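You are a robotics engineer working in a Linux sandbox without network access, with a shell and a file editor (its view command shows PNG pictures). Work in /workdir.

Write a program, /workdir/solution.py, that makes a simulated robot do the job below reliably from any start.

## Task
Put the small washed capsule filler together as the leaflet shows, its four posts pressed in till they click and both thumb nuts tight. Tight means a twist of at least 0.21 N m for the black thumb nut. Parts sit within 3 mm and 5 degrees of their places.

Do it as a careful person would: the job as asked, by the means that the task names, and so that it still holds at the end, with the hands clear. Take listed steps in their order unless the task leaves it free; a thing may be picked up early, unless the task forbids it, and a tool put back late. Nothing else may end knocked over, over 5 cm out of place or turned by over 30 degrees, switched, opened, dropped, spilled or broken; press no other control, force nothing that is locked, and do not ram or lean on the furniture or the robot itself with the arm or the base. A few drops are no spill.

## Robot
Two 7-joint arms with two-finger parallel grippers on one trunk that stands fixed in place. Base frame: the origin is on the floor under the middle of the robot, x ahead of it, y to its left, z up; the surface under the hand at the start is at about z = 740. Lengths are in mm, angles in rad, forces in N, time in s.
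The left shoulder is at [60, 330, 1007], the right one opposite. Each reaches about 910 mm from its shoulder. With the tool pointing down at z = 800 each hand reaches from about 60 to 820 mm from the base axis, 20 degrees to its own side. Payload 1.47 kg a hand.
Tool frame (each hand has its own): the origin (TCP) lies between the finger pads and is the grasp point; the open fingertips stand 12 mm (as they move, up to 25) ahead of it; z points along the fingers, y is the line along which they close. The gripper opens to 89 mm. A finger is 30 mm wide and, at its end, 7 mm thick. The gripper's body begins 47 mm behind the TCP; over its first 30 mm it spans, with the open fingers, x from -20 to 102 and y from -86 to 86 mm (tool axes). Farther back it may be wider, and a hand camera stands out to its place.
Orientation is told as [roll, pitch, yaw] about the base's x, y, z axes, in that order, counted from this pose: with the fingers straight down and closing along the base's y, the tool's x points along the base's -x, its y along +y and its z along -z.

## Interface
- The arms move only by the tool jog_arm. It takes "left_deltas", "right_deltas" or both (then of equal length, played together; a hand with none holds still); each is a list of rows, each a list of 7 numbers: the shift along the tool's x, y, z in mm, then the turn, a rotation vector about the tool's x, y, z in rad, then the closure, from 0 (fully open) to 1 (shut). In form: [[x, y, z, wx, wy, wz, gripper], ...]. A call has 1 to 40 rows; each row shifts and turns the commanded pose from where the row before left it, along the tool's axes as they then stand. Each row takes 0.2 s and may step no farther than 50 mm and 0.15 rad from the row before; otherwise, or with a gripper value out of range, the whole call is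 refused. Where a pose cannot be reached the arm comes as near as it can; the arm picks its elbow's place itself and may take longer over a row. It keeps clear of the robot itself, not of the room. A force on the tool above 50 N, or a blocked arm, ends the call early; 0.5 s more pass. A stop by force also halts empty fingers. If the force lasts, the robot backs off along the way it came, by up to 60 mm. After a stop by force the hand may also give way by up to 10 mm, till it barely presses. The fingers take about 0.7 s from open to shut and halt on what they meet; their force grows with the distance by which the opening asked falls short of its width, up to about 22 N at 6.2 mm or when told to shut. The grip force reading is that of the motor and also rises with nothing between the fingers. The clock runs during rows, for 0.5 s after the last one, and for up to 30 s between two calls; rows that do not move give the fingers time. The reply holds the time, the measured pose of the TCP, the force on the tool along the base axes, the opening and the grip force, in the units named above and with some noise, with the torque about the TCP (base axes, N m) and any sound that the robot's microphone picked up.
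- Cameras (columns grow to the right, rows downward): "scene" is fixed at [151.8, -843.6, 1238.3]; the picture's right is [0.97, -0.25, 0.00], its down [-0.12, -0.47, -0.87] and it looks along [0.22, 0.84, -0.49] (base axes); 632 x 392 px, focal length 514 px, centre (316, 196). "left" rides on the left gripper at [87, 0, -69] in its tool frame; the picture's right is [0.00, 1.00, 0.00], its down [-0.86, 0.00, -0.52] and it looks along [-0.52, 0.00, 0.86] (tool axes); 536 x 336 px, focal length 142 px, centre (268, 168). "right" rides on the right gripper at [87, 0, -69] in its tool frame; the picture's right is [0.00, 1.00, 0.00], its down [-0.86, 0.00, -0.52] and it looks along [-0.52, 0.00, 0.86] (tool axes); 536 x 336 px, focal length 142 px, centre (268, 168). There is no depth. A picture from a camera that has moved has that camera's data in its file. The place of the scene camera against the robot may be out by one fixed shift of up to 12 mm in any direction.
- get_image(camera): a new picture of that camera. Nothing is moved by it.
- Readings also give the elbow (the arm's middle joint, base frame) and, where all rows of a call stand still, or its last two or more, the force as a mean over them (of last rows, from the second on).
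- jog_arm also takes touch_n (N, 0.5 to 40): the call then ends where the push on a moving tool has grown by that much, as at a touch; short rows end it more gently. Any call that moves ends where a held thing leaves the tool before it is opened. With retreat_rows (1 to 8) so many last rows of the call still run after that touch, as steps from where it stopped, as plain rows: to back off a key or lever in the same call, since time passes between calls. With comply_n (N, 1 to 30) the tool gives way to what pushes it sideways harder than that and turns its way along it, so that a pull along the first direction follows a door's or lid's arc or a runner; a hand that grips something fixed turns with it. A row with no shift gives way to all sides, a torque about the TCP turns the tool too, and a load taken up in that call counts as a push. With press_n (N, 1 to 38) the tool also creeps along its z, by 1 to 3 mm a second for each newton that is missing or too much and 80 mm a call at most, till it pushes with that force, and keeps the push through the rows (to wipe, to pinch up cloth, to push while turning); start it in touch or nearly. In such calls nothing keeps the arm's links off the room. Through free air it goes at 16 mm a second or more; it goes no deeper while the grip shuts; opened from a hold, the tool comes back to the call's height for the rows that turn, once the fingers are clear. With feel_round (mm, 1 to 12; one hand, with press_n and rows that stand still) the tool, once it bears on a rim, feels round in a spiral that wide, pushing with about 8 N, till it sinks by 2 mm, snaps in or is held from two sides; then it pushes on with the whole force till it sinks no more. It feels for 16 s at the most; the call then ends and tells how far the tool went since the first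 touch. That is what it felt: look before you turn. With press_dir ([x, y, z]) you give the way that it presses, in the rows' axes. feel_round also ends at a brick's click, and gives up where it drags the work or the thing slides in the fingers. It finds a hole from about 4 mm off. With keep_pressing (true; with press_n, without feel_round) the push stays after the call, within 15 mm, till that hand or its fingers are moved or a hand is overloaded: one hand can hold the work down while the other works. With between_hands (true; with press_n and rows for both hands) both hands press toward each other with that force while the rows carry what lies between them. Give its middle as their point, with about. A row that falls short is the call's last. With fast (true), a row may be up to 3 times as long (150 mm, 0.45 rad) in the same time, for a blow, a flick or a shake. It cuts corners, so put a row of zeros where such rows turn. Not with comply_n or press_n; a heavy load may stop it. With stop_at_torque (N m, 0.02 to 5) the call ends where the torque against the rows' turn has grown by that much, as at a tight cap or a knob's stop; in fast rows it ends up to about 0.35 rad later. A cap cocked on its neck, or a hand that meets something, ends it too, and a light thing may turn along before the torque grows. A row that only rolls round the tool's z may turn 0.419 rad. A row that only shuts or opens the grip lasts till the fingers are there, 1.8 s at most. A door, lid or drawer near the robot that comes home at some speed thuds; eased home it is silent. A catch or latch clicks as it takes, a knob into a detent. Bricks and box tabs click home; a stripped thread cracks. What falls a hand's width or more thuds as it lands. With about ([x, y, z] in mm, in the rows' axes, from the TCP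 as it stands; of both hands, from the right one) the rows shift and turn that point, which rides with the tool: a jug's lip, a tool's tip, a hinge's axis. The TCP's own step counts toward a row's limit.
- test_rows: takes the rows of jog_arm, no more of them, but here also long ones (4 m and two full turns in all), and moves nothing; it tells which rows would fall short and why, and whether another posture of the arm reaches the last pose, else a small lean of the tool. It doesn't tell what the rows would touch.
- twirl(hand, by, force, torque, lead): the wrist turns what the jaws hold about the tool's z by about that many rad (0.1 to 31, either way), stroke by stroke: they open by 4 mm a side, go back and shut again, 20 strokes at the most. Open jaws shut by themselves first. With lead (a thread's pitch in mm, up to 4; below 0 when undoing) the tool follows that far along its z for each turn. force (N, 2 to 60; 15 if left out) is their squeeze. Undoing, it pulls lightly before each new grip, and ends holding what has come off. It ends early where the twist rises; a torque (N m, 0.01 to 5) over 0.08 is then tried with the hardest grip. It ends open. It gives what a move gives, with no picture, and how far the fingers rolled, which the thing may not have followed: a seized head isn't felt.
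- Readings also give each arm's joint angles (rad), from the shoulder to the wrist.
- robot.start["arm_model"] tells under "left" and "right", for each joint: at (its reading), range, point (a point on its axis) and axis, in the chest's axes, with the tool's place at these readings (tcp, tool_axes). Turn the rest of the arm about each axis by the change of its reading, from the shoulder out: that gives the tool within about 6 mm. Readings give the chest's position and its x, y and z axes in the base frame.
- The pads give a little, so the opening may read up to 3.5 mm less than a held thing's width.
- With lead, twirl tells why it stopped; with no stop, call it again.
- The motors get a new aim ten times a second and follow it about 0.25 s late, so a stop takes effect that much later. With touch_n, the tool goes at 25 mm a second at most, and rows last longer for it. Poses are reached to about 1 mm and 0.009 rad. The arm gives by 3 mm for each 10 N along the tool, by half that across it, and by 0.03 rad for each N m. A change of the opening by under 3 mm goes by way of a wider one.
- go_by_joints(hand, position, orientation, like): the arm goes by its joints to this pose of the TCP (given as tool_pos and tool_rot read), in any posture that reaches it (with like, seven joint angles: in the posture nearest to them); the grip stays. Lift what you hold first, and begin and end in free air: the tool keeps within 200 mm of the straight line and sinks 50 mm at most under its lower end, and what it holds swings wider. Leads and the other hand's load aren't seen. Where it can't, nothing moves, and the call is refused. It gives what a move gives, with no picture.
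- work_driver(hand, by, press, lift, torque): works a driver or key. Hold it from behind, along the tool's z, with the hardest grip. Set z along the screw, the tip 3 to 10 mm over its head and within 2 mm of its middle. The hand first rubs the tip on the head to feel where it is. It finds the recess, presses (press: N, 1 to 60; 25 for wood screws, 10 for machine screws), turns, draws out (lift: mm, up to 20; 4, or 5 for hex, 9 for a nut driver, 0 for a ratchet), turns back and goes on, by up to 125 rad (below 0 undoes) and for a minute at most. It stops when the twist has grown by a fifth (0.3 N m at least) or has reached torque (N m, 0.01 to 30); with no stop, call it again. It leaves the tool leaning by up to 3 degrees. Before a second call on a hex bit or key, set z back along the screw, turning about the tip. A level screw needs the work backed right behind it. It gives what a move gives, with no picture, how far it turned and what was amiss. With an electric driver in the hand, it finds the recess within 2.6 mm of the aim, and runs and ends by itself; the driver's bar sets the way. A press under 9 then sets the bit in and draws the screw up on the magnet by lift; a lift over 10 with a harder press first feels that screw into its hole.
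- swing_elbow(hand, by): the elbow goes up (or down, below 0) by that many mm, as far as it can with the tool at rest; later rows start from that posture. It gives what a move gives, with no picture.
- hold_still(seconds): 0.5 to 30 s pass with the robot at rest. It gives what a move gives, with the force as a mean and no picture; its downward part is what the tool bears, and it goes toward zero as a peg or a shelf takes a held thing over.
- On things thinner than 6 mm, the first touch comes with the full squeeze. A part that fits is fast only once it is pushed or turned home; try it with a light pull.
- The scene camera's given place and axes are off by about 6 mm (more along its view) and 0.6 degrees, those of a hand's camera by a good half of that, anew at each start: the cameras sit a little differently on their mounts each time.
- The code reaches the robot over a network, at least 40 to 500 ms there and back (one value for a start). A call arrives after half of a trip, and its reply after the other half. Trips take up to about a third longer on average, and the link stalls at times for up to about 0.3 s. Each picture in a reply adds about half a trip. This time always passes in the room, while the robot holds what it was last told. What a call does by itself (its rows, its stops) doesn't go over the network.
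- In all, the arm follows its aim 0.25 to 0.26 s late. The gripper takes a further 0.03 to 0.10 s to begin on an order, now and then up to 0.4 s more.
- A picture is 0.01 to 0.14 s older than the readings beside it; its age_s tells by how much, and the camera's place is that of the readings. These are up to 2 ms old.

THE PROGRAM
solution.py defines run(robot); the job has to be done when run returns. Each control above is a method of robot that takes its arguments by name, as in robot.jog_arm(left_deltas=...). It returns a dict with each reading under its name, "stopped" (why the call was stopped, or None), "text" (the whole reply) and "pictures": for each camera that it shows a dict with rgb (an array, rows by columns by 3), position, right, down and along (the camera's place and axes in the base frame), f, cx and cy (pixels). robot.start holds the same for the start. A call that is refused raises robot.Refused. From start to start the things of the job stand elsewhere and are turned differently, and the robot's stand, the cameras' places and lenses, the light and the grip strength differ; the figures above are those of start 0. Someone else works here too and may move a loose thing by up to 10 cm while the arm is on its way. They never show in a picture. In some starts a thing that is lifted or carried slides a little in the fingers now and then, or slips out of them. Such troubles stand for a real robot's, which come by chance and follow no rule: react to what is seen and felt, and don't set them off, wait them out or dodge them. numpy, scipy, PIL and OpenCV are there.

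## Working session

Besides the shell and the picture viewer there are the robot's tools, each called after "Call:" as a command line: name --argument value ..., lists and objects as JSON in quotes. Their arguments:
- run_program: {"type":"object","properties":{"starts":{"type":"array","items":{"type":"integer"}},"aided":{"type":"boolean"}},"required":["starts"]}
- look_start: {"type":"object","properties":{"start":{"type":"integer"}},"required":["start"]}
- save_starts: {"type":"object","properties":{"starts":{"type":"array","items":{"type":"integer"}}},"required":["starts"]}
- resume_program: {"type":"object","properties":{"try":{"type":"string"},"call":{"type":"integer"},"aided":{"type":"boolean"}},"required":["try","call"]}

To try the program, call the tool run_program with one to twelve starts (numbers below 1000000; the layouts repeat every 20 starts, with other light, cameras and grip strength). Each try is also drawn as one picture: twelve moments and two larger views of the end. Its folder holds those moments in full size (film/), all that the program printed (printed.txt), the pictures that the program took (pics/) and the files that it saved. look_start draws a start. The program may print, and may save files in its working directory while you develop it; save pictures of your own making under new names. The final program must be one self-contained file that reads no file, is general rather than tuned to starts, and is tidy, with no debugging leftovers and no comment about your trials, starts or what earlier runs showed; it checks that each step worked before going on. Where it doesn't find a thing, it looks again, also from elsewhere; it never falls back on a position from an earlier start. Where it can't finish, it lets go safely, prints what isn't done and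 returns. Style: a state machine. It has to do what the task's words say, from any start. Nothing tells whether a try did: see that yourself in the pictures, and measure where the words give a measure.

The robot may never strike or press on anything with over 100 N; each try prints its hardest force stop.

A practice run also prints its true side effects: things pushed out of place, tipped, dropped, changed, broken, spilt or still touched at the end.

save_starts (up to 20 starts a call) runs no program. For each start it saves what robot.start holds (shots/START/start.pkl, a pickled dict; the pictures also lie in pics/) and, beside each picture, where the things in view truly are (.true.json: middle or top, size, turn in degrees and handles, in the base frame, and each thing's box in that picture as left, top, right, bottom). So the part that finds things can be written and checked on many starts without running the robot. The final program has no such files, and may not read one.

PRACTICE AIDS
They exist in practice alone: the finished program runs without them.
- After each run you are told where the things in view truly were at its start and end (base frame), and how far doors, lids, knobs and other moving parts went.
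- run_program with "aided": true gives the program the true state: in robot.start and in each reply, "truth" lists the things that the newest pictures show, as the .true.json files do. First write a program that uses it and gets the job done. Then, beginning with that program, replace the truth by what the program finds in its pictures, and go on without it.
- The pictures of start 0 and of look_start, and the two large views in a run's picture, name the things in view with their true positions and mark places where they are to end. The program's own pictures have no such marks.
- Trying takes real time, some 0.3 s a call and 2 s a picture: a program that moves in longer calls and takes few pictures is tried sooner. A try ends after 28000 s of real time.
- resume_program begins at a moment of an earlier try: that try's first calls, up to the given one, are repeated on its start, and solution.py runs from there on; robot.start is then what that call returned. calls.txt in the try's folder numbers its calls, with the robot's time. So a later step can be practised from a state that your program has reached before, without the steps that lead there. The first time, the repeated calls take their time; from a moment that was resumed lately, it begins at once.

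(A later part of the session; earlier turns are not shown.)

```bash
cd /workdir && ls && wc -l src/*.py
```

```text
L
S
__pycache__
a_.py
build.sh
core.py
dev.json
dev_tail.py
dims.py
e1.py
ed.py
fit0.py
leaflets.pkl
lib0.py
lib1.py
mount0.pkl
mounts.pkl
off.py
pics
rec.py
resume.txt
runs
shots
sn.py
solution.py
src
start0
t1.py
t10.py
t2.py
t3.py
t4.py
t5.py
t6.py
t7.py
t8.py
t9.py
v
v1.py
viz.py
xp.py
   122 src/a_head.py
   152 src/b_solids.py
   158 src/c_parts.py
   296 src/d_vision.py
    69 src/e_search.py
   272 src/f_bench.py
   229 src/g_arm.py
   225 src/h_plan.py
   626 src/i_job.py
  2149 total
```

```bash
cd /workdir && cat src/h_plan.py
```

```text
# ---------------------------------------------------------------- the leaflet's steps, and ways to hold the parts

@dataclass(eq=False)
class Place:
    """Where a part is put, in the base's frame.

    entry: the height of the part's underside at which it first meets what guides it.
    drop:  how far above the place it may be let go, to slide the rest of the way.
    touch: the force that counts as a touch.
    slack: how far above the place the pictures may put it when it is there.
    """
    shape: Shape
    pose: np.ndarray
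    entry: float
    drop: float = 3.0
    touch: float = 6.0
    slack: float = 3.0
    part: Thing = None


POST_TOP = BASE_TOP - TENON + POST.height
SPRING_SEAT = BASE_TOP + 5
DECK = SPRING_SEAT + SPRING.height + LONG_PLATE.height
NUT_SEAT = DECK + WASHER.height
NUT_START = STUD_TOP - 7
CAPPED = DECK + MIDDLE_PLATE.height + CAPPING_PLATE.height
TIGHT = 0.3


def leaflet_steps():
    def centred(shape, z):
        return [Place(shape, shift(0, 0, z), POST_TOP, drop=12, slack=2.2)]

    return [[Place(POST, shift(x, y, BASE_TOP - TENON), BASE_TOP, drop=7, touch=5) for x, y in POST_SPOTS],
            centred(EJECTOR, BASE_TOP),
            [Place(SPRING, shift(x, y, SPRING_SEAT), POST_TOP, drop=45, touch=4, slack=9) for x, y in POST_SPOTS],
            centred(LONG_PLATE, DECK - LONG_PLATE.height),
            [Place(WASHER, shift(x, y, DECK), STUD_TOP, drop=10, touch=3, slack=5) for x, y in STUD_SPOTS],
            [Place(NUT, shift(x, y, NUT_START), STUD_TOP, drop=3.5, touch=3, slack=4) for x, y in STUD_SPOTS],
            centred(MIDDLE_PLATE, DECK),
            centred(CAPPING_PLATE, DECK + MIDDLE_PLATE.height),
            centred(GUARD_FRAME, CAPPED),
            [Place(CARD, shift(-47, 0, BASE_TOP), 27.5, touch=3)],
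            [Place(TAMPER, shift(0, 0, CAPPED - 8), CAPPED + GUARD_FRAME.height, touch=4)]]


@dataclass(eq=False)
class Hold:
    """A way to grip a part: the tool's pose in the part's frame, the width between the pads, and a reluctance."""
    grip: np.ndarray
    width: float
    cost: float


def hold(width, tips, cost=0.0, lean=0.0, yaw=0.0):
    """The hold that has the middle of the fingertips at this point of the part."""
    return Hold(shift(*tips) @ about_z(yaw) @ about_y(lean) @ DOWN @ shift(0, 0, -tip_depth(width)), width, cost)


def standing_holds(radius, high, highest):
    """Holds on an upright round part; those higher up, off the middle or leaning are for tight corners."""
    holds = [hold(2 * radius, (0, 0, 2)), hold(2 * radius, (0, 0, 5), 0.3)]
    for z, cost in ((high, 1.0), (highest, 2.0)):
        holds += [hold(2 * radius, (aside, 0, z), cost + abs(aside) / 12) for aside in (0, -6, 6, -11, 11)]
    return holds + [hold(2 * radius, (0, 0, high), 1.8, lean) for lean in (-0.35, 0.35)]


def lying_holds(width, axis, slanted, crosswise):
    """Holds on a part that lies with its axis this high, at these spots along it.

    At 45 degrees, by the fingers' corners, it can be set upright; from straight above it can only be moved."""
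    corner, bottom = 15 * np.sqrt(0.5), 1.3 - axis
    holds = [hold(width, (bottom + corner, 0, z - corner), 1.5 + k / 3, PI / 4) for k, z in enumerate(slanted)]
    holds += [hold(width, (bottom, 0, z), 3 + k / 2, PI / 2) for k, z in enumerate(crosswise)]
    return holds + [spun(way, PI) for way in holds]


def leaning_holds(width, z, leans, depths, asides):
    """Holds on a part that has toppled any way.  The fingertips pass this height on its axis by each depth."""
    return [hold(width, turned(about_y(side * lean), (side * aside, 0, -depth)) + z * UP,
                 1.5 + lean + 0.6 * k + abs(aside) / 9, side * lean)
            for lean in leans for side in (-1, 1) for k, depth in enumerate(depths) for aside in asides]


def spun(way, angle):
    return replace(way, grip=way.grip @ about_z(angle))


# The deeper a part sits between the pads, the farther it can slide there without falling.
PLATE_HOLDS = [hold(58, (0, along, tips), cost + abs(along) / 16, yaw=PI / 2)
               for tips, cost in ((-7, 0), (-3, 1), (1.2, 2), (3, 4)) for along in (0, -14, 14, -28, 28)]
# A washer that lies flat is pinched by the low corners of leaning fingers, which bear on the ground.
PINCH = hold(14.6, (1 - 15 * np.cos(0.25), 0, 0.7 + 15 * np.sin(0.25)), 1.5, 0.25)
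SCREWING = hold(26.8, (0, 0, 4))
HOLDS = {
    POST: [hold(10, (0, 0, z), cost) for cost, z in enumerate((31, 43, 55))]
    + lying_holds(10, 5, (62, 50, 72), (45, 25, 65, 12, 74)),
    SPRING: standing_holds(7.5, 11, 14.5) + lying_holds(15, 7.5, (10, 13, 7), (10, 16, 4, 21, -1))
    + [spun(hold(20, (-6.2, 0, 10), 5, PI / 2), side * PI / 2) for side in (-1, 1)],
    WASHER: [hold(14.6, (0, 0, -5), yaw=PI / 8), hold(14.6, (0, 0, -2), 0.8, yaw=PI / 8), PINCH],
    NUT: standing_holds(13.4, 8, 11) + leaning_holds(26.8, 10.5, (0.5, 0.8, 1.1, 1.57, 2.35), (8, 4), (0, -4, 4, -9, 9)),
    CARD: [hold(70, (aside, 0, z), cost) for aside in (-5, 5) for z, cost in ((28, 0), (39, 1))]
    + lying_holds(70, 3.6, (47,), (47, 35)),
    TAMPER: [hold(12, (0, 0, z), cost, lean, PI / 2)
             for z, cost, lean in ((16, 0, 0), (22, 0.6, 0), (26, 1.5, -0.35), (26, 1.5, 0.35))]
    + leaning_holds(58, 30, (0.5, 0.8, 1.57), (6, 3), (0, -4)),
    **dict.fromkeys(PLATES, PLATE_HOLDS),
}


@dataclass(eq=False)
class Plan:
    """With which arm and hold a part is taken and where it is let go, and how wide the fingers open for each."""
    arm: Arm
    hold: Hold
    grasp: np.ndarray
    opening: float
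    goal: np.ndarray
    release: float

    @property
    def ends(self):
        return np.array([self.grasp, self.goal @ self.hold.grip])

    @property
    def attitudes(self):
        return self.ends[:, :3, :3]


def crowding(room, tool, width, slacks):
    """How tight it is for the fingers, from zero to infinite, with the best of these slacks a side; and the opening."""
    tightest = room.clearance(placed(tool, gripper_skin(width)))
    best = (np.inf, width)
    for slack in slacks if tightest > 1.2 else ():
        gap = min(tightest, slack + 1, room.clearance(placed(tool, gripper_skin(width + 2 * slack))))
        if gap > 1.2:
            best = min(best, (8 / gap - 1, width + 2 * slack))
        if gap >= min(tightest, slack):
            break
    return best


def is_workable(tool, arm):
    return tool[2, 2] < -0.5 and np.isfinite(arm.strain(tool))


@dataclass(eq=False)
class Goal:
    """Poses in any of which a part may be left, and how far above them it may be let go."""
    poses: list
    drop: float = 0.0


class Planner:
    """Finds ways to bring a part to a goal.  The first of the arms is preferred; grasps tried before are shunned."""

    def __init__(self, part, bench, arms, shunned):
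        self.part, self.shape, self.bench, self.room = part, part.shape, bench, bench.room(part)
        self.arms, self.shunned = arms, shunned
        self.takes, self.leaves = (functools.lru_cache(maxsize=None)(lambda *given, ways=ways: list(ways(*given)))
                                   for ways in (self.ways_to_take, self.ways_to_leave))

    def ways_to_take(self, part, way, arm):
        """Each feasible grasp with this hold: its cost, the tool's pose and the opening."""
        for tool in squared_up(part) @ np.array(self.shape.symmetries()) @ way.grip:
            if abs(tool[2, 1]) < (0.14 if self.shape.turns > 2 else 0.6) and is_workable(tool, arm):
                cost, opening = crowding(self.room, tool, way.width, (7, 4, 2.7))
                cost += sum(distance(tool, old) < 8 and dot(tool[:3, 1], old[:3, 1]) ** 2 > 0.8 for old in self.shunned)
                if np.isfinite(cost):
                    yield cost + arm.strain(tool) + 0.08 * abs(arm.winding(tool) - arm.winding(arm.pose)), tool, opening

    def release(self, way, pose, height):
        cost, opening = crowding(self.room, raised(pose, height) @ way.grip, way.width, (4, 2.5))
        return cost + 0.01 * height, opening, height

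    def ways_to_leave(self, goal, way, arm):
        """Each feasible release with this hold: its cost, the part's pose and the opening."""
        for pose in goal.poses:
            tool = pose @ way.grip
            if abs(tool[2, 1]) < 0.14 and is_workable(tool, arm):
                heights = {share * goal.drop for share in (0, 0.4, 0.8)}
                cost, release, height = min(self.release(way, pose, height) for height in heights)
                if np.isfinite(cost):
                    yield cost + arm.strain(tool), raised(pose, height), release

    def plans(self, part, goal):
        """Plans that differ from one another, the easiest first."""
        plans, ways = [], sorted(HOLDS[self.shape], key=lambda way: way.cost)
        for way, (rank, arm) in itertools.product(ways, enumerate(self.arms)):
            if len(plans) > 8 and min(cost for cost, _ in plans) < way.cost + 0.4 * rank + 3:
                continue
            for take, grasp, opening in self.takes(part, way, arm):
                for leave, pose, release in self.leaves(goal, way, arm):
                    turning = abs(arm.winding(pose @ way.grip) - arm.winding(grasp))
                    cost = way.cost + take + leave + 0.1 * turning + 0.4 * rank
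                    plans.append((cost, Plan(arm, way, grasp, opening, pose, release)))
        distinct = []
        for _, plan in sorted(plans, key=lambda entry: entry[0]):
            alike = [old for old in distinct if old.arm is plan.arm]
            if len(alike) < 8 and not any(np.allclose(plan.attitudes, old.attitudes, atol=0.4) for old in alike):
                distinct.append(plan)
        return distinct

    def free_spots(self, rest):
        """Poses in which the part would rest thus on the board or the table with ample room, the nearest first."""
        shape, middle, board = self.shape, self.part.middle, self.bench.board
        spots = placed(board.pose, [(x, y, 0) for x in range(-140, 170, 25) for y in range(-450, 450, 25)])
        margins = 22 * np.array([(0, 0, 0), (1, 0, 0), (-1, 0, 0), (0, 1, 0), (0, -1, 0)])
        for at in spots[np.argsort(norm(spots - middle))]:
            near = self.room.solids.near(at, shape.size + 130)
            for yaw in np.arange(8 if shape.turns <= 2 or tilt(rest) else 1) * PI / 4:
                resting = about_z(yaw) @ at_rest(shape, rest)
                heights = near.heights((placed(resting, shape.bulk)[:, None] + margins).reshape(-1, 3) + at)
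                if np.ptp(heights) < 1 and heights[0] < self.bench.board_top + 1 and norm((at - middle)[:2]) > 25:
                    yield shift(at[0], at[1], heights[0]) @ resting

    def detours(self, goal):
        """Plans that bring the part to a free spot from which there is a way to the goal."""
        for rest in self.shape.rests[:2]:
            for spot in itertools.islice(self.free_spots(rest), 0, 200, 7):
                plans = self.plans(self.part, Goal([spot @ symmetry for symmetry in self.shape.symmetries()]))
                if plans and self.plans(Thing(self.shape, spot), goal):
                    yield from plans[:3]
```

```bash
cd /workdir && sed -n 1,330p src/i_job.py
```

```text
# ---------------------------------------------------------------- the job

class State(enum.Enum):
    FIND_BOARD = enum.auto()
    CALIBRATE = enum.auto()
    SURVEY = enum.auto()
    CHOOSE = enum.auto()
    SEARCH = enum.auto()
    APPROACH = enum.auto()
    PICK = enum.auto()
    CARRY = enum.auto()
    SEAT = enum.auto()
    PUSH_HOME = enum.auto()
    CHECK = enum.auto()
    SET_DOWN = enum.auto()
    RUN_NUTS_DOWN = enum.auto()
    TIGHTEN = enum.auto()
    RECOVER = enum.auto()
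    GIVE_UP = enum.auto()
    WITHDRAW = enum.auto()
    END = enum.auto()


TABLE_HEIGHT = 740.0
MOST_SETBACKS = 9
SURVEY_SPOTS = [(x * (-1) ** row - 30, y) for row, y in enumerate(range(-390, 251, 160)) for x in (-140, 0, 140)]
SEARCH_AREA = ((20, -20, 0), (235, 470))
# Along the plate that is looked at: the spot aimed at, and the wrist's winding and leans.
CALIBRATION_VIEWS = [(50, 0.3, 0.0, 0.3), (-50, 0.5, -0.25, 0.0), (0, 1.3, 0.35, -0.1), (45, 2.2, -0.35, 0.2),
                     (-30, 3.0, 0.0, 0.0)]
SURE = 0.9
BASE_PLAY = np.array([2.5, 2.5, 0.3, 0.002, 0.002, 0.025])
IN_PLACE = np.array([0.8, 0.8, 3, 0.01, 0.01, 0.01])
IN_HAND = np.array([0.7, 0.4, 4, 0.01, 0.03, 0.01])
IN_HAND_BROAD = np.array([3, 0.5, 4, 0.01, 0.06, 0.01])


class Job:
    """The state machine.  Each state is the method of its name, and returns the next state."""

    def __init__(self, robot):
        self.robot = robot
        self.arms = [Arm(robot, name) for name in HANDS]
        self.steps = leaflet_steps()
        self.bench = self.base = self.place = self.part = self.plan = self.aim = None
        self.lost_at = self.doubted = None
        self.direct = self.nuts_tight = False
        self.setbacks = self.misses = 0
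        self.shunned, self.stations, self.as_surveyed, self.retaken, self.dismissed = [], [], [], [], []

    def run(self, state=State.FIND_BOARD):
        while state is not State.END:
            try:
                state = getattr(self, state.name.lower())()
            except (Mishap, self.robot.Refused) as mishap:
                print(f"{state.name.lower()}: {mishap}")
                self.setbacks += 1
                if self.setbacks > MOST_SETBACKS + 2:
                    self.report()
                    return
                state = State.RECOVER

    @property
    def places(self):
        return [place for step in self.steps for place in step]

    def loose(self, shape):
        seated = [place.part for place in self.places]
        return [part for part in self.bench.of_shape(shape) if part not in seated]

    def use(self, arm):
        """Gives the work to this arm, once the other is out of its way."""
        if arm is not self.arm:
            self.arm.travel(self.arm.home, self.bench.room())
            self.arm = arm
        return arm

    # -- looking

    def look_from(self, eye, arms=None, like=None):
        """A view from about this place, with whichever arm and turn of the wrist gets there most easily."""
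        room, options = self.bench.room(), []
        for arm in arms or ([self.arm] if self.arm.load else self.arms):
            poses = [arm.viewpoint(eye, pointing_down((0, 0, 0), yaw), room) for yaw in np.arange(24) * PI / 12]
            costs = [arm.strain(pose) + 0.4 * abs(arm.winding(pose) - arm.winding(arm.pose if like is None else like))
                     + 0.02 * (placed(pose, arm.mount[:3, 3])[2] - eye[2]) + 2 * (arm is not self.arm) for pose in poses]
            options += [(costs[k], arm, poses[k]) for k in np.argsort(costs)[:9:3] if np.isfinite(costs[k])]
        for _, arm, pose in sorted(options, key=lambda option: option[0]):
            if self.use(arm).reaches(raised(pose, 30), pose):
                arm.travel(pose, room)
                return [arm.look()]
        return []

    def scout(self, spots, height):
        """Views from this high above the board over each of these spots."""
        z = self.bench.board.pose[2, 3] + BOARD_TOP + height
        return [view for spot in spots for view in self.look_from(np.array([spot[0], spot[1], z]))]

    def elsewhere(self):
        """A level direction that is another one after each setback."""
        return about_z(2.4 * self.setbacks)[:3, 0]

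    def tour(self):
        """Views of the whole bench, each with the arm that took it; after a setback from somewhat other places."""
        aside = 70 * min(self.setbacks, 1) * self.elsewhere()
        spots = placed(self.bench.board.pose, [(x, y, 0) for x, y in SURVEY_SPOTS]) + aside
        return [(self.arm, view) for spot in spots[::-self.arm.side] for view in self.scout([spot], 195)]

    def look_again(self, stations):
        """New views from places of the first tour, which know what has changed there besides the parts moved since."""
        room, views = self.bench.room(), []
        then, now = self.as_surveyed, self.bench.parts
        moved = [thing for some, others in ((then, now), (now, then)) for thing in some
                 if not any(thing.is_about_at(other) for other in others)]
        for arm, earlier in sorted(stations, key=lambda station: station[0] is not self.arm):
            tool = earlier.pose @ inv(arm.mount)
            if room.overlap(placed(tool, gripper_skin(OPEN))).max() < -4:
                self.use(arm).travel(tool, room, OPEN)
                arm.settle(tool, within=1.0)
                views.append(arm.look())
                views[-1].compare(earlier, self.bench.board_top, [item for thing in moved for item in thing.prisms])
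        return views

    def identify(self, shape, views, centre, half, floors, count):
        """Adds to the bench up to so many things of this shape; a doubtful one is first looked at from close by."""
        for thing in self.bench.search(shape, views, centre, half, floors, count + 3, self.dismissed, count):
            if count > 0 and thing.merit > 0.6 * shape.faint and self.bench.could_lie(thing):
                self.bench.parts.append(thing)
                eye = thing.middle + (shape.size + 100) * UP
                count -= thing.is_clear or self.bench.confirm(
                    thing, self.look_from(eye) + self.look_from(eye + (-50, 40, 0)) + self.retaken)

    def refit_base(self, views):
        """Follows the base, which stands loose and may have shifted, and with it all that is seated on it."""
        seated = [self.base] + [place.part for place in self.places if place.part]
        plates = [place for place in self.places if place.part and place.shape in PLATES]
        filler = stacked(tuple((place.shape, place.pose[2, 3]) for place in plates))
        others = self.bench.prisms(self.base, *(place.part for place in plates))

        def drift(fit):
            ends = [(x, y, 0) for x, y in STUD_SPOTS]
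            return norm((placed(fit.pose, ends) - placed(self.base.pose, ends))[:, :2]).max()

        seen = examine(filler, self.base.pose, views, others, BASE_PLAY)
        if seen.merit < filler.faint or drift(seen) > 1.7:
            views = views + self.scout(placed(self.base.pose, [(0, -60, 0), (0, 60, 0)]), 215)
            seen = examine(filler, self.base.pose, views, others, 2 * BASE_PLAY)
        if seen.merit < (filler.faint if drift(seen) < 3 else SURE):
            poses = likely_poses(filler, np.eye(4), views, self.base.middle, (150, 150), [self.base.pose[2, 3]], 3)
            poses = (pose for pose in poses if abs(heading(inv(self.base.pose) @ pose)) < PI / 2)
            seen = max([seen] + [examine(filler, pose, views, self.bench.prisms(*seated), BASE_PLAY)
                                 for pose in itertools.islice(poses, 6)], key=merit_of)
        if seen.merit < (0.7 if drift(seen) < 3 else 1) * filler.faint:
            raise Mishap("the base is not to be seen")
        change = level_at(seen.pose, self.base.pose[2, 3]) @ inv(self.base.pose)
        for thing in seated:
            thing.pose = change @ thing.pose

    def look_at_place(self, place):
        """The part in a place as it shows from the hand and from above, and if it does not, from aside as well."""
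        views = [self.arm.look()] + self.look_from(place.part.middle + 135 * UP)
        self.refit_base(views)
        for aside in (None, (-70, 50, 140), (-70, -50, 140)):
            views += self.look_from(place.part.middle + aside) if aside else []
            seen = examine(place.shape, place.part.pose, views, self.bench.prisms(place.part), IN_PLACE)
            if seen.merit > 0.7 * place.shape.faint:
                return seen
        return None

    def lies_in(self, place, part):
        off = placed(inv(self.base.pose @ place.pose), part.middle) - place.shape.middle
        return norm(off[:2]) < 3 and off[2] < place.slack and abs(part.pose[2, 2]) > np.cos(15 / (place.shape.size + 100))

    def settle_in(self, place, part):
        """Notes that a part is in its place."""
        part.pose, part.racked, place.part = self.base.pose @ place.pose, False, part
        self.doubted, self.setbacks, self.misses, self.shunned, self.dismissed = None, 0, 0, [], []
        print(f"{place.shape.name} in place")
        return State.CHOOSE

    # -- states: getting to know the bench

    def find_board(self):
        pictures = self.robot.start["pictures"]
        if self.setbacks:
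            for arm in self.arms:
                arm.move(pointing_down((380 + 20 * self.setbacks, 190 * arm.side, 1080), 0.4 * arm.side))
            pictures = {name: self.robot.get_image(camera=name)["pictures"][name] for name in pictures}
        views = [View(pictures["scene"], camera_pose(pictures["scene"]))]
        views += [arm.view(pictures[arm.name]) for arm in self.arms]
        poses = likely_poses(KIT, np.eye(4), views, (450, 0), (400, 600), [TABLE_HEIGHT], cell=5)
        kits = [examine(KIT, pose, views, [], np.array((8, 8, 5, 0.003, 0.003, 0.04)))
                for pose in itertools.islice(poses, 1)]
        if not kits or kits[0].merit < KIT.faint:
            raise Mishap("the board with the parts is not to be seen")
        self.bench = Bench(level_at(kits[0].pose, TABLE_HEIGHT))
        return State.CALIBRATE

    def calibrate(self):
        """Finds each camera's true pose on its hand, from views of a plate."""
        shape, racked = RACKED[(1, 0, 2)[self.setbacks % 3]]
        pose = self.bench.board.pose @ racked
        for arm in self.arms:
            arm.unwind()
        for arm in self.arms:
            room, views, tools = self.bench.room(), [], []
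            for along, winding, roll, pitch in CALIBRATION_VIEWS:
                aim = placed(pose, (0, along, shape.prisms[0].high))
                yaw = arm.bearing(pointing_down(aim, 0)) + arm.side * winding
                attitude = about_z(yaw) @ about_y(pitch) @ about_x(arm.side * roll) @ DOWN
                target = arm.viewpoint(aim - 155 * turned(attitude, (-0.25, 0, 0.97)), attitude, room)
                target = room.over(target, arm.cloud(), 25)
                if self.use(arm).reaches(raised(target, 30), target):
                    arm.travel(target, room)
                    views.append(arm.look())
                    tools.append(arm.pose)
            if len(views) < 3:
                raise Mishap(f"the {arm.name} camera does not get over the {shape.name}")
            mount, fitted = fit_mount(shape, pose, views, tools, arm.mount)
            for view, tool in zip(views, tools):
                view.pose = tool @ mount
            if evidence(shape, fitted, views, [])[0] < 0.4:
                raise Mishap(f"the {arm.name} camera's views of the {shape.name} do not agree")
            arm.mount, pose = mount, level_at(fitted, pose[2, 3])
        return State.SURVEY

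    def survey(self):
        self.stations = self.tour()
        views = [view for _, view in self.stations]
        self.bench.take_stock(views)
        centre, half = placed(self.bench.board.pose, SEARCH_AREA[0]), SEARCH_AREA[1]
        wanted = [BASE] + [place.shape for place in self.places]
        for shape in sorted(dict.fromkeys(wanted), key=lambda shape: -shape.size):
            missing = wanted.count(shape) - len(self.bench.of_shape(shape))
            if missing:
                self.identify(shape, views, centre, half, self.bench.ground, missing)
        if not self.bench.of_shape(BASE):
            raise Mishap("the base is not to be seen")
        self.base = self.bench.of_shape(BASE)[0]
        self.base.pose = level_at(self.base.pose, self.bench.board_top)
        self.as_surveyed, self.setbacks = [replace(part) for part in self.bench.parts], 0
        for view in views:
            view.cache.clear()
        return State.CHOOSE

    def search(self):
        """Looks for what has changed around where the wanted part was last, then all over; last, from other places."""
        shape = self.place.shape
        known = len(self.loose(shape))
        everywhere = placed(self.bench.board.pose, SEARCH_AREA[0]), SEARCH_AREA[1]
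        self.retaken = []
        if self.lost_at is not None:
            near = [station for station in self.stations if norm((station[1].eye - self.lost_at)[:2]) < 215]
            far = [station for station in self.stations if station not in near]
            for stations, area in ((near, (self.lost_at, (150, 150))), (far, everywhere)):
                if len(self.loose(shape)) == known:
                    self.retaken += self.look_again(stations)
                    self.identify(shape, self.retaken, *area, self.bench.floors(*area), 1)
            self.lost_at = None
        if len(self.loose(shape)) == known:
            self.setbacks, self.retaken = self.setbacks + 1, []
            self.identify(shape, [view for _, view in self.tour()], *everywhere, self.bench.floors(*everywhere), 1)
        if len(self.loose(shape)) == known and self.doubted:
            print(f"the {shape.name} was felt to go in, and shows nowhere else")
            self.bench.parts.append(self.doubted)
            return self.settle_in(self.place, self.doubted)
        return State.CHOOSE

    # -- states: one part after another

    def choose(self):
        """Takes up the leaflet's next step: its place farthest to a side first, with the part nearest to it."""
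        if self.setbacks > MOST_SETBACKS:
            return State.GIVE_UP
        if all(place.part for place in self.places if place.shape is NUT) and not self.nuts_tight:
            return State.RUN_NUTS_DOWN
        step = next((step for step in self.steps if not all(place.part for place in step)), None)
        if step is None:
            return State.WITHDRAW
        self.place = max((place for place in step if not place.part),
                         key=lambda place: round(abs((self.base.pose @ place.pose)[1, 3]) / 30))
        loose = self.loose(self.place.shape)
        if not loose or self.lost_at is not None:
            return State.SEARCH
        self.part = min(loose, key=lambda part: norm(part.middle - (self.base.pose @ self.place.pose)[:3, 3]))
        return State.APPROACH

    def first_in_reach(self, plans):
        for plan in plans:
            if self.use(plan.arm).reaches(*(raised(end, height) for end in plan.ends for height in (100, 0, 100))):
                return plan
        return None

    def make_plan(self):
        """Plans the part's way to its place or, failing that, to a free spot from which there is such a way."""
        shape = self.part.shape
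        planner = Planner(self.part, self.bench, sorted(self.arms, key=lambda arm: arm is not self.arm), self.shunned)
        goal = Goal([self.base.pose @ self.place.pose @ turn for turn in shape.symmetries()[:shape.turns]],
                    self.place.drop)
        direct = self.first_in_reach(planner.plans(self.part, goal))
        self.plan = direct or self.first_in_reach(itertools.islice(planner.detours(goal), 24))
        self.direct = direct is not None
        return self.plan

    def approach(self):
        """Looks at the part from above and, unless it is racked, from all round; plans the grasp by what that shows."""
        part, room = self.part, self.bench.room()
        eye = part.middle + (0.5 * part.shape.size + 115) * UP
        planned = self.make_plan()
        arms, like = ([self.arm], planned.grasp) if planned else (None, None)
        self.arm.closure = closure_for(max(planned.opening, 40) if planned else OPEN)
        views = self.look_from(eye, arms, like)
        if not part.racked:
            for aside in turned(about_z(2 * PI / 3 * np.arange(3)), 65 * self.elsewhere()):
                views += self.look_from(eye + aside, arms, like)
        if planned:
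            self.arm.travel(room.over(planned.grasp, self.arm.cloud(), 18), room)
            views.append(self.arm.look())
        looker = self.arm
        if self.setbacks and norm(part.middle - self.base.middle) < BASE.size + 60:
            self.refit_base(views)
        if not self.bench.confirm(part, views + self.retaken):
            print(f"the {part.shape.name} is no longer where it was")
            self.dismissed.append(part.middle)
            self.lost_at = part.middle
            self.setbacks += 1
            return State.CHOOSE
        if self.doubted and self.lies_in(self.place, part):
            return self.settle_in(self.place, part)
```

```bash
cd /workdir && sed -n 330,630p src/i_job.py
```

```text
            return self.settle_in(self.place, part)
        self.doubted = None
        if not self.make_plan():
            raise Mishap(f"the {part.shape.name} cannot be taken as it lies")
        return State.PICK if self.arm is looker else State.APPROACH

    def pick(self):
        arm, part, plan = self.arm, self.part, self.plan
        held = inv(plan.hold.grip)
        depth = tip_depth(plan.hold.width) - placed(held, part.shape.skin)[:, 2].min()
        before = plan.grasp @ shift(0, 0, -depth - 8)
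        self.shunned.append(plan.grasp)
        self.retaken = []
        arm.travel(before, self.bench.room(), plan.opening)
        arm.settle(before, (0, 0, 20), within=0.7)
        if plan.hold is PINCH:
            arm.probe(raised(plan.grasp, -5), touch=3)
            arm.jog(arm.rows(arm.route([raised(arm.pose, -2)], 2)))
        elif not arm.probe(plan.grasp, touch=4, step=3):
            arm.settle(plan.grasp, (0, 0, 20), within=1.0)
        elif distance(arm.pose, plan.grasp) > 3:
            raise Mishap(f"the fingers met something above the {part.shape.name}")
        else:
            arm.move(raised(arm.pose, 0.7))
        if part.shape is WASHER:
            arm.ease_onto(plan.hold.width)
            gripped = arm.pose
            arm.move(raised(gripped, 12), step=4)
            arm.shut()
        else:
            arm.shut()
            gripped = arm.pose
        if not -4.5 < arm.width - plan.hold.width < 3:
            arm.open_to(plan.opening)
            part.racked, part.fumbles = False, part.fumbles + 1
            raise Mishap(f"the fingers did not get hold of the {part.shape.name}")
        x, _, z = (inv(gripped) @ plan.grasp)[:3, 3]
        arm.load = Thing(part.shape, shift(x, 0, z * (plan.hold is not PINCH)) @ held)
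        self.bench.parts.remove(part)
        self.aim = inv(self.base.pose) @ plan.goal
        arm.move(raised(gripped, 27), step=7)
        return State.CARRY if self.direct else State.SET_DOWN

    def tool_for(self, z):
        """The tool's pose that has the load over its place, with the load's underside at this height in the base."""
        return self.base.pose @ moved_to(self.aim, (*self.aim[:2, 3], z)) @ inv(self.arm.load.pose)

    def load_height(self):
        return (inv(self.base.pose) @ self.arm.load_pose)[2, 3]

    def refit_load(self, view):
        """Finds how a plate lies in the fingers by now."""
        arm, shape = self.arm, self.arm.load.shape
        spread = IN_HAND_BROAD if shape.turns == 2 else IN_HAND
        seen = examine(shape, arm.load_pose, [view.without(shape)], [], spread, arm.pose)
        if shape.turns == 2 and seen.merit > max(shape.faint, 0.7):
            arm.load.pose = inv(arm.pose) @ seen.pose

    def carry(self):
        """Brings the part near its place, and there sees afresh how it is held and where the base stands."""
        arm, room = self.arm, self.bench.room()
        aside = turned(self.base.pose, (-100 if arm.load.shape in PLATES else 0, 0, 0))
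        hover = shift(*aside) @ self.tool_for(self.place.entry + 28)
        if (hover @ arm.mount)[2, 2] > -0.6:
            self.refit_base(self.look_from(self.base.middle + 170 * UP))
            return State.SEAT
        arm.travel(room.over(hover, arm.cloud(), 14), room)
        view = arm.look()
        self.refit_load(view)
        self.refit_base([view])
        return State.SEAT

    def seat(self):
        """Lowers the part onto what guides it and lets it go.  Where it sticks it is pushed, then felt into its way."""
        arm, place = self.arm, self.place
        self.line_up()
        arm.clicked = False
        for _ in range(4):
            way = self.load_height() - self.aim[2, 3] + (1 if place.drop < 8 else 0)
            if way <= 0 or not arm.probe(raised(arm.pose, -way), place.touch) or arm.clicked:
                break
            if not (self.gives_way() or self.feels_its_way()):
                raise Mishap(f"the {place.shape.name} does not find its way")
            if self.is_down():
                break
        else:
            raise Mishap(f"the {place.shape.name} does not go in")
        return State.PUSH_HOME if place.shape is POST else self.let_go()

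    def line_up(self):
        """Brings the load right over what guides it.  If it touches early, it has slid down in the fingers."""
        arm, entry = self.arm, self.place.entry
        arm.travel(self.tool_for(entry + 28), self.bench.room())
        if arm.probe(self.tool_for(entry + 4), self.place.touch, step=4):
            self.bears_at(entry)
            arm.move(self.tool_for(entry + 4), step=5)
        arm.settle(self.tool_for(entry + 4), arm.load.pose[:3, 3])

    def bears_at(self, height):
        """Notes that the load, however it has slid in the fingers, is now at this height."""
        self.arm.load.pose = inv(self.arm.pose) @ raised(self.arm.load_pose, height - self.load_height())

    def is_down(self):
        return self.arm.clicked or self.load_height() - self.place.pose[2, 3] < self.place.drop

    def gives_way(self):
        """Presses the load down, and tells whether that got it any further."""
        before = self.load_height()
        self.arm.press_down(self.place.touch + 2)
        return self.is_down() or before - self.load_height() > 2

    def feels_its_way(self):
        """Feels round with the load, and tells whether it sank in."""
        arm, before = self.arm, self.load_height()
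        if before > self.place.entry - 2:
            arm.move(raised(arm.pose, 2))
            arm.settle(self.tool_for(before + 2), arm.load.pose[:3, 3], within=0.8)
        arm.press_down(self.place.touch + 2, rows=3, feel_round=4)
        sunk = before - self.load_height()
        if arm.clicked or sunk > (2 if "it sank" in arm.stopped else 4.5):
            return True
        self.bears_at(before)
        return False

    def let_go(self):
        """Leaves the load in the place."""
        self.arm.open_to(self.plan.release)
        self.doubted = self.place.part = Thing(self.place.shape, self.base.pose @ self.place.pose)
        self.bench.parts.append(self.doubted)
        self.rise(35)
        return State.CHECK

    def push_home(self):
        """Presses a post until it clicks.  Should it slide up between the fingers instead, the palm takes over.

        One that is held aslant and does not click is left standing, to be taken again from above."""
        arm = self.arm
        from_above = tilt(arm.pose @ DOWN) < 0.3
        for force in (13, 25 if from_above else 16):
            if not arm.clicked:
                arm.press_down(force)
        if arm.clicked:
            return self.let_go()
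        if from_above:
            self.bears_at(self.place.entry)
        else:
            self.let_go()
            self.doubted.racked = True
            self.doubted = self.place.part = None
        raise Mishap("the post does not click in")

    def rise(self, margin=15):
        """Goes straight up until all of the hand is over the skyline, slowly at first."""
        arm = self.arm
        clear = self.bench.room().over(arm.pose, arm.cloud(), margin)
        slow = raised(arm.pose, min(distance(arm.pose, clear), 40))
        if not arm.jog(arm.rows(arm.route([slow], 8))):
            arm.wait()
        arm.move(clear, step=25)

    def check(self):
        """Looks whether the part is in its place.  For a post, the click has told."""
        place, part = self.place, self.place.part
        seen = part if place.shape is POST else self.look_at_place(place)
        if seen and self.lies_in(place, seen):
            return self.settle_in(place, part)
        place.part = None
        raise Mishap(f"the {place.shape.name} does not show in its place")

    def set_down(self):
        """Puts the load on the free spot planned for it, or else back where it was taken, to take it afresh."""
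        arm = self.arm
        goal = self.part.pose if self.direct or self.misses else self.plan.goal
        arm.travel(raised(goal, 30) @ inv(arm.load.pose), self.bench.room())
        arm.probe(raised(goal, 15) @ inv(arm.load.pose), touch=3, step=4)
        arm.settle(raised(goal, 15) @ inv(arm.load.pose), arm.load.pose[:3, 3])
        arm.probe(raised(arm.pose, -25), touch=3)
        self.part.pose, self.part.racked = goal, self.part.racked and goal is self.part.pose
        arm.open_to(self.plan.release)
        self.bench.parts.append(self.part)
        self.rise()
        self.setbacks, self.misses = self.setbacks + 1, 0
        return State.CHOOSE

    # -- states: the thumb nuts

    def over_nut(self, place):
        """Goes over a nut on its stud, sees how high it sits, and returns the tool's pose for turning it."""
        nut, room = place.part, self.bench.room()
        grips = [(arm, nut.pose @ about_z(yaw) @ SCREWING.grip) for arm in self.arms for yaw in np.arange(24) * PI / 12]
        grips.sort(key=lambda entry: entry[0].strain(entry[1]) + 0.2 * (entry[0] is not self.arm)
                   + 0.1 * abs(entry[0].winding(entry[1]) - PI))
        grip = next((grip for arm, grip in grips[::6] if self.use(arm).reaches(raised(grip, 80), grip)), None)
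        if grip is None:
            raise Mishap("a thumb nut is out of reach")
        turn = inv(nut.pose) @ grip
        self.arm.travel(raised(grip, 60), room, SCREWING.width + 12)
        seen = self.look_at_place(place)
        if seen is None:
            place.part = None
            raise Mishap("a thumb nut is not on its stud")
        nut.pose = raised(nut.pose, seen.middle[2] - nut.middle[2])
        return nut.pose @ turn

    def take_nut(self, grip):
        self.arm.travel(raised(grip, 22), self.bench.room(), SCREWING.width + 10)
        self.arm.settle(raised(grip, 22), within=1.0)
        if self.arm.probe(grip, touch=4, step=3):
            raise Mishap("the fingers met something above a thumb nut")
        self.arm.settle(grip)

    def nut_gap(self, place):
        return (inv(self.base.pose) @ place.part.pose)[2, 3] - NUT_SEAT

    def run_nuts_down(self):
        """Both nuts go nearly down first: one alone would lever the long plate up at its other end."""
        for place in (place for place in self.places if place.shape is NUT):
            for _ in range(3):
                grip = self.over_nut(place)
                if self.nut_gap(place) < 2.2:
                    break
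                self.take_nut(grip)
                sunk = self.arm.spin(2 * PI * (self.nut_gap(place) - 1) / THREAD_PITCH, SCREWING.width + 10)
                place.part.pose = raised(place.part.pose, -sunk)
                self.rise()
            else:
                raise Mishap("a thumb nut does not run down")
        return State.TIGHTEN

    def tighten(self):
        """Tightens the nuts by turns, until one of them is found still tight after the other."""
        nuts = [place for place in self.places if place.shape is NUT][::-1]
        for count, place in enumerate(nuts * 3):
            self.take_nut(self.over_nut(place))
            turned_by = self.arm.tighten(TIGHT)
            place.part.pose = self.base.pose @ moved_to(place.pose, (*place.pose[:2, 3], NUT_SEAT))
            self.rise()
            if count >= 2 and turned_by < 0.8:
                print("thumb nuts tight")
                self.nuts_tight, self.setbacks = True, 0
                return State.CHOOSE
        raise Mishap("the thumb nuts do not stay tight")

    # -- states: mishaps and the end

    def recover(self):
        arm = self.arm
        if not self.as_surveyed:
            return State.FIND_BOARD if self.setbacks <= MOST_SETBACKS else State.WITHDRAW
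        if arm.load and arm.width < 3:
            last_seen = Thing(arm.load.shape, arm.load_pose).middle
            if norm((last_seen - self.part.middle)[:2]) < 10:
                self.bench.parts.append(self.part)
            else:
                self.lost_at = last_seen
            self.misses = 0
            arm.open_to(40)
        if arm.load and arm.probe(raised(arm.pose, 12), touch=3) and self.load_height() < self.place.entry + 2:
            print(f"the {self.place.shape.name} is caught on what guides it")
            return self.let_go()
        self.rise()
        if self.setbacks > MOST_SETBACKS:
            return State.GIVE_UP
        if arm.load:
            return self.try_again()
        if arm.tangled:
            arm.travel(arm.home, self.bench.room())
            arm.unwind()
        return State.CHECK if self.doubted and self.doubted is self.place.part else State.CHOOSE

    def try_again(self):
        """After a miss, a round part is taken to have swung in the fingers: first one way, then the other."""
        arm = self.arm
        self.misses += 1
        if not self.direct or self.misses > 3:
            return State.SET_DOWN
        if arm.load.shape not in PLATES:
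            swing = (0, 4.5, -9)[self.misses - 1] * unit(np.cross(arm.pose[:3, 1], UP))
            arm.load.pose = inv(arm.pose) @ shift(*swing) @ arm.load_pose
        return State.CARRY

    def give_up(self):
        return State.SET_DOWN if self.arm.load else State.WITHDRAW

    def withdraw(self):
        if self.bench:
            self.arm.travel(self.arm.home, self.bench.room(), OPEN)
        self.report()
        return State.END

    def report(self):
        left = [place.shape.name for place in self.places if not place.part] + ["tightening"] * (not self.nuts_tight)
        print("not done: " + ", ".join(left) if left else "the filler is together")


def run(robot):
    Job(robot).run()
```

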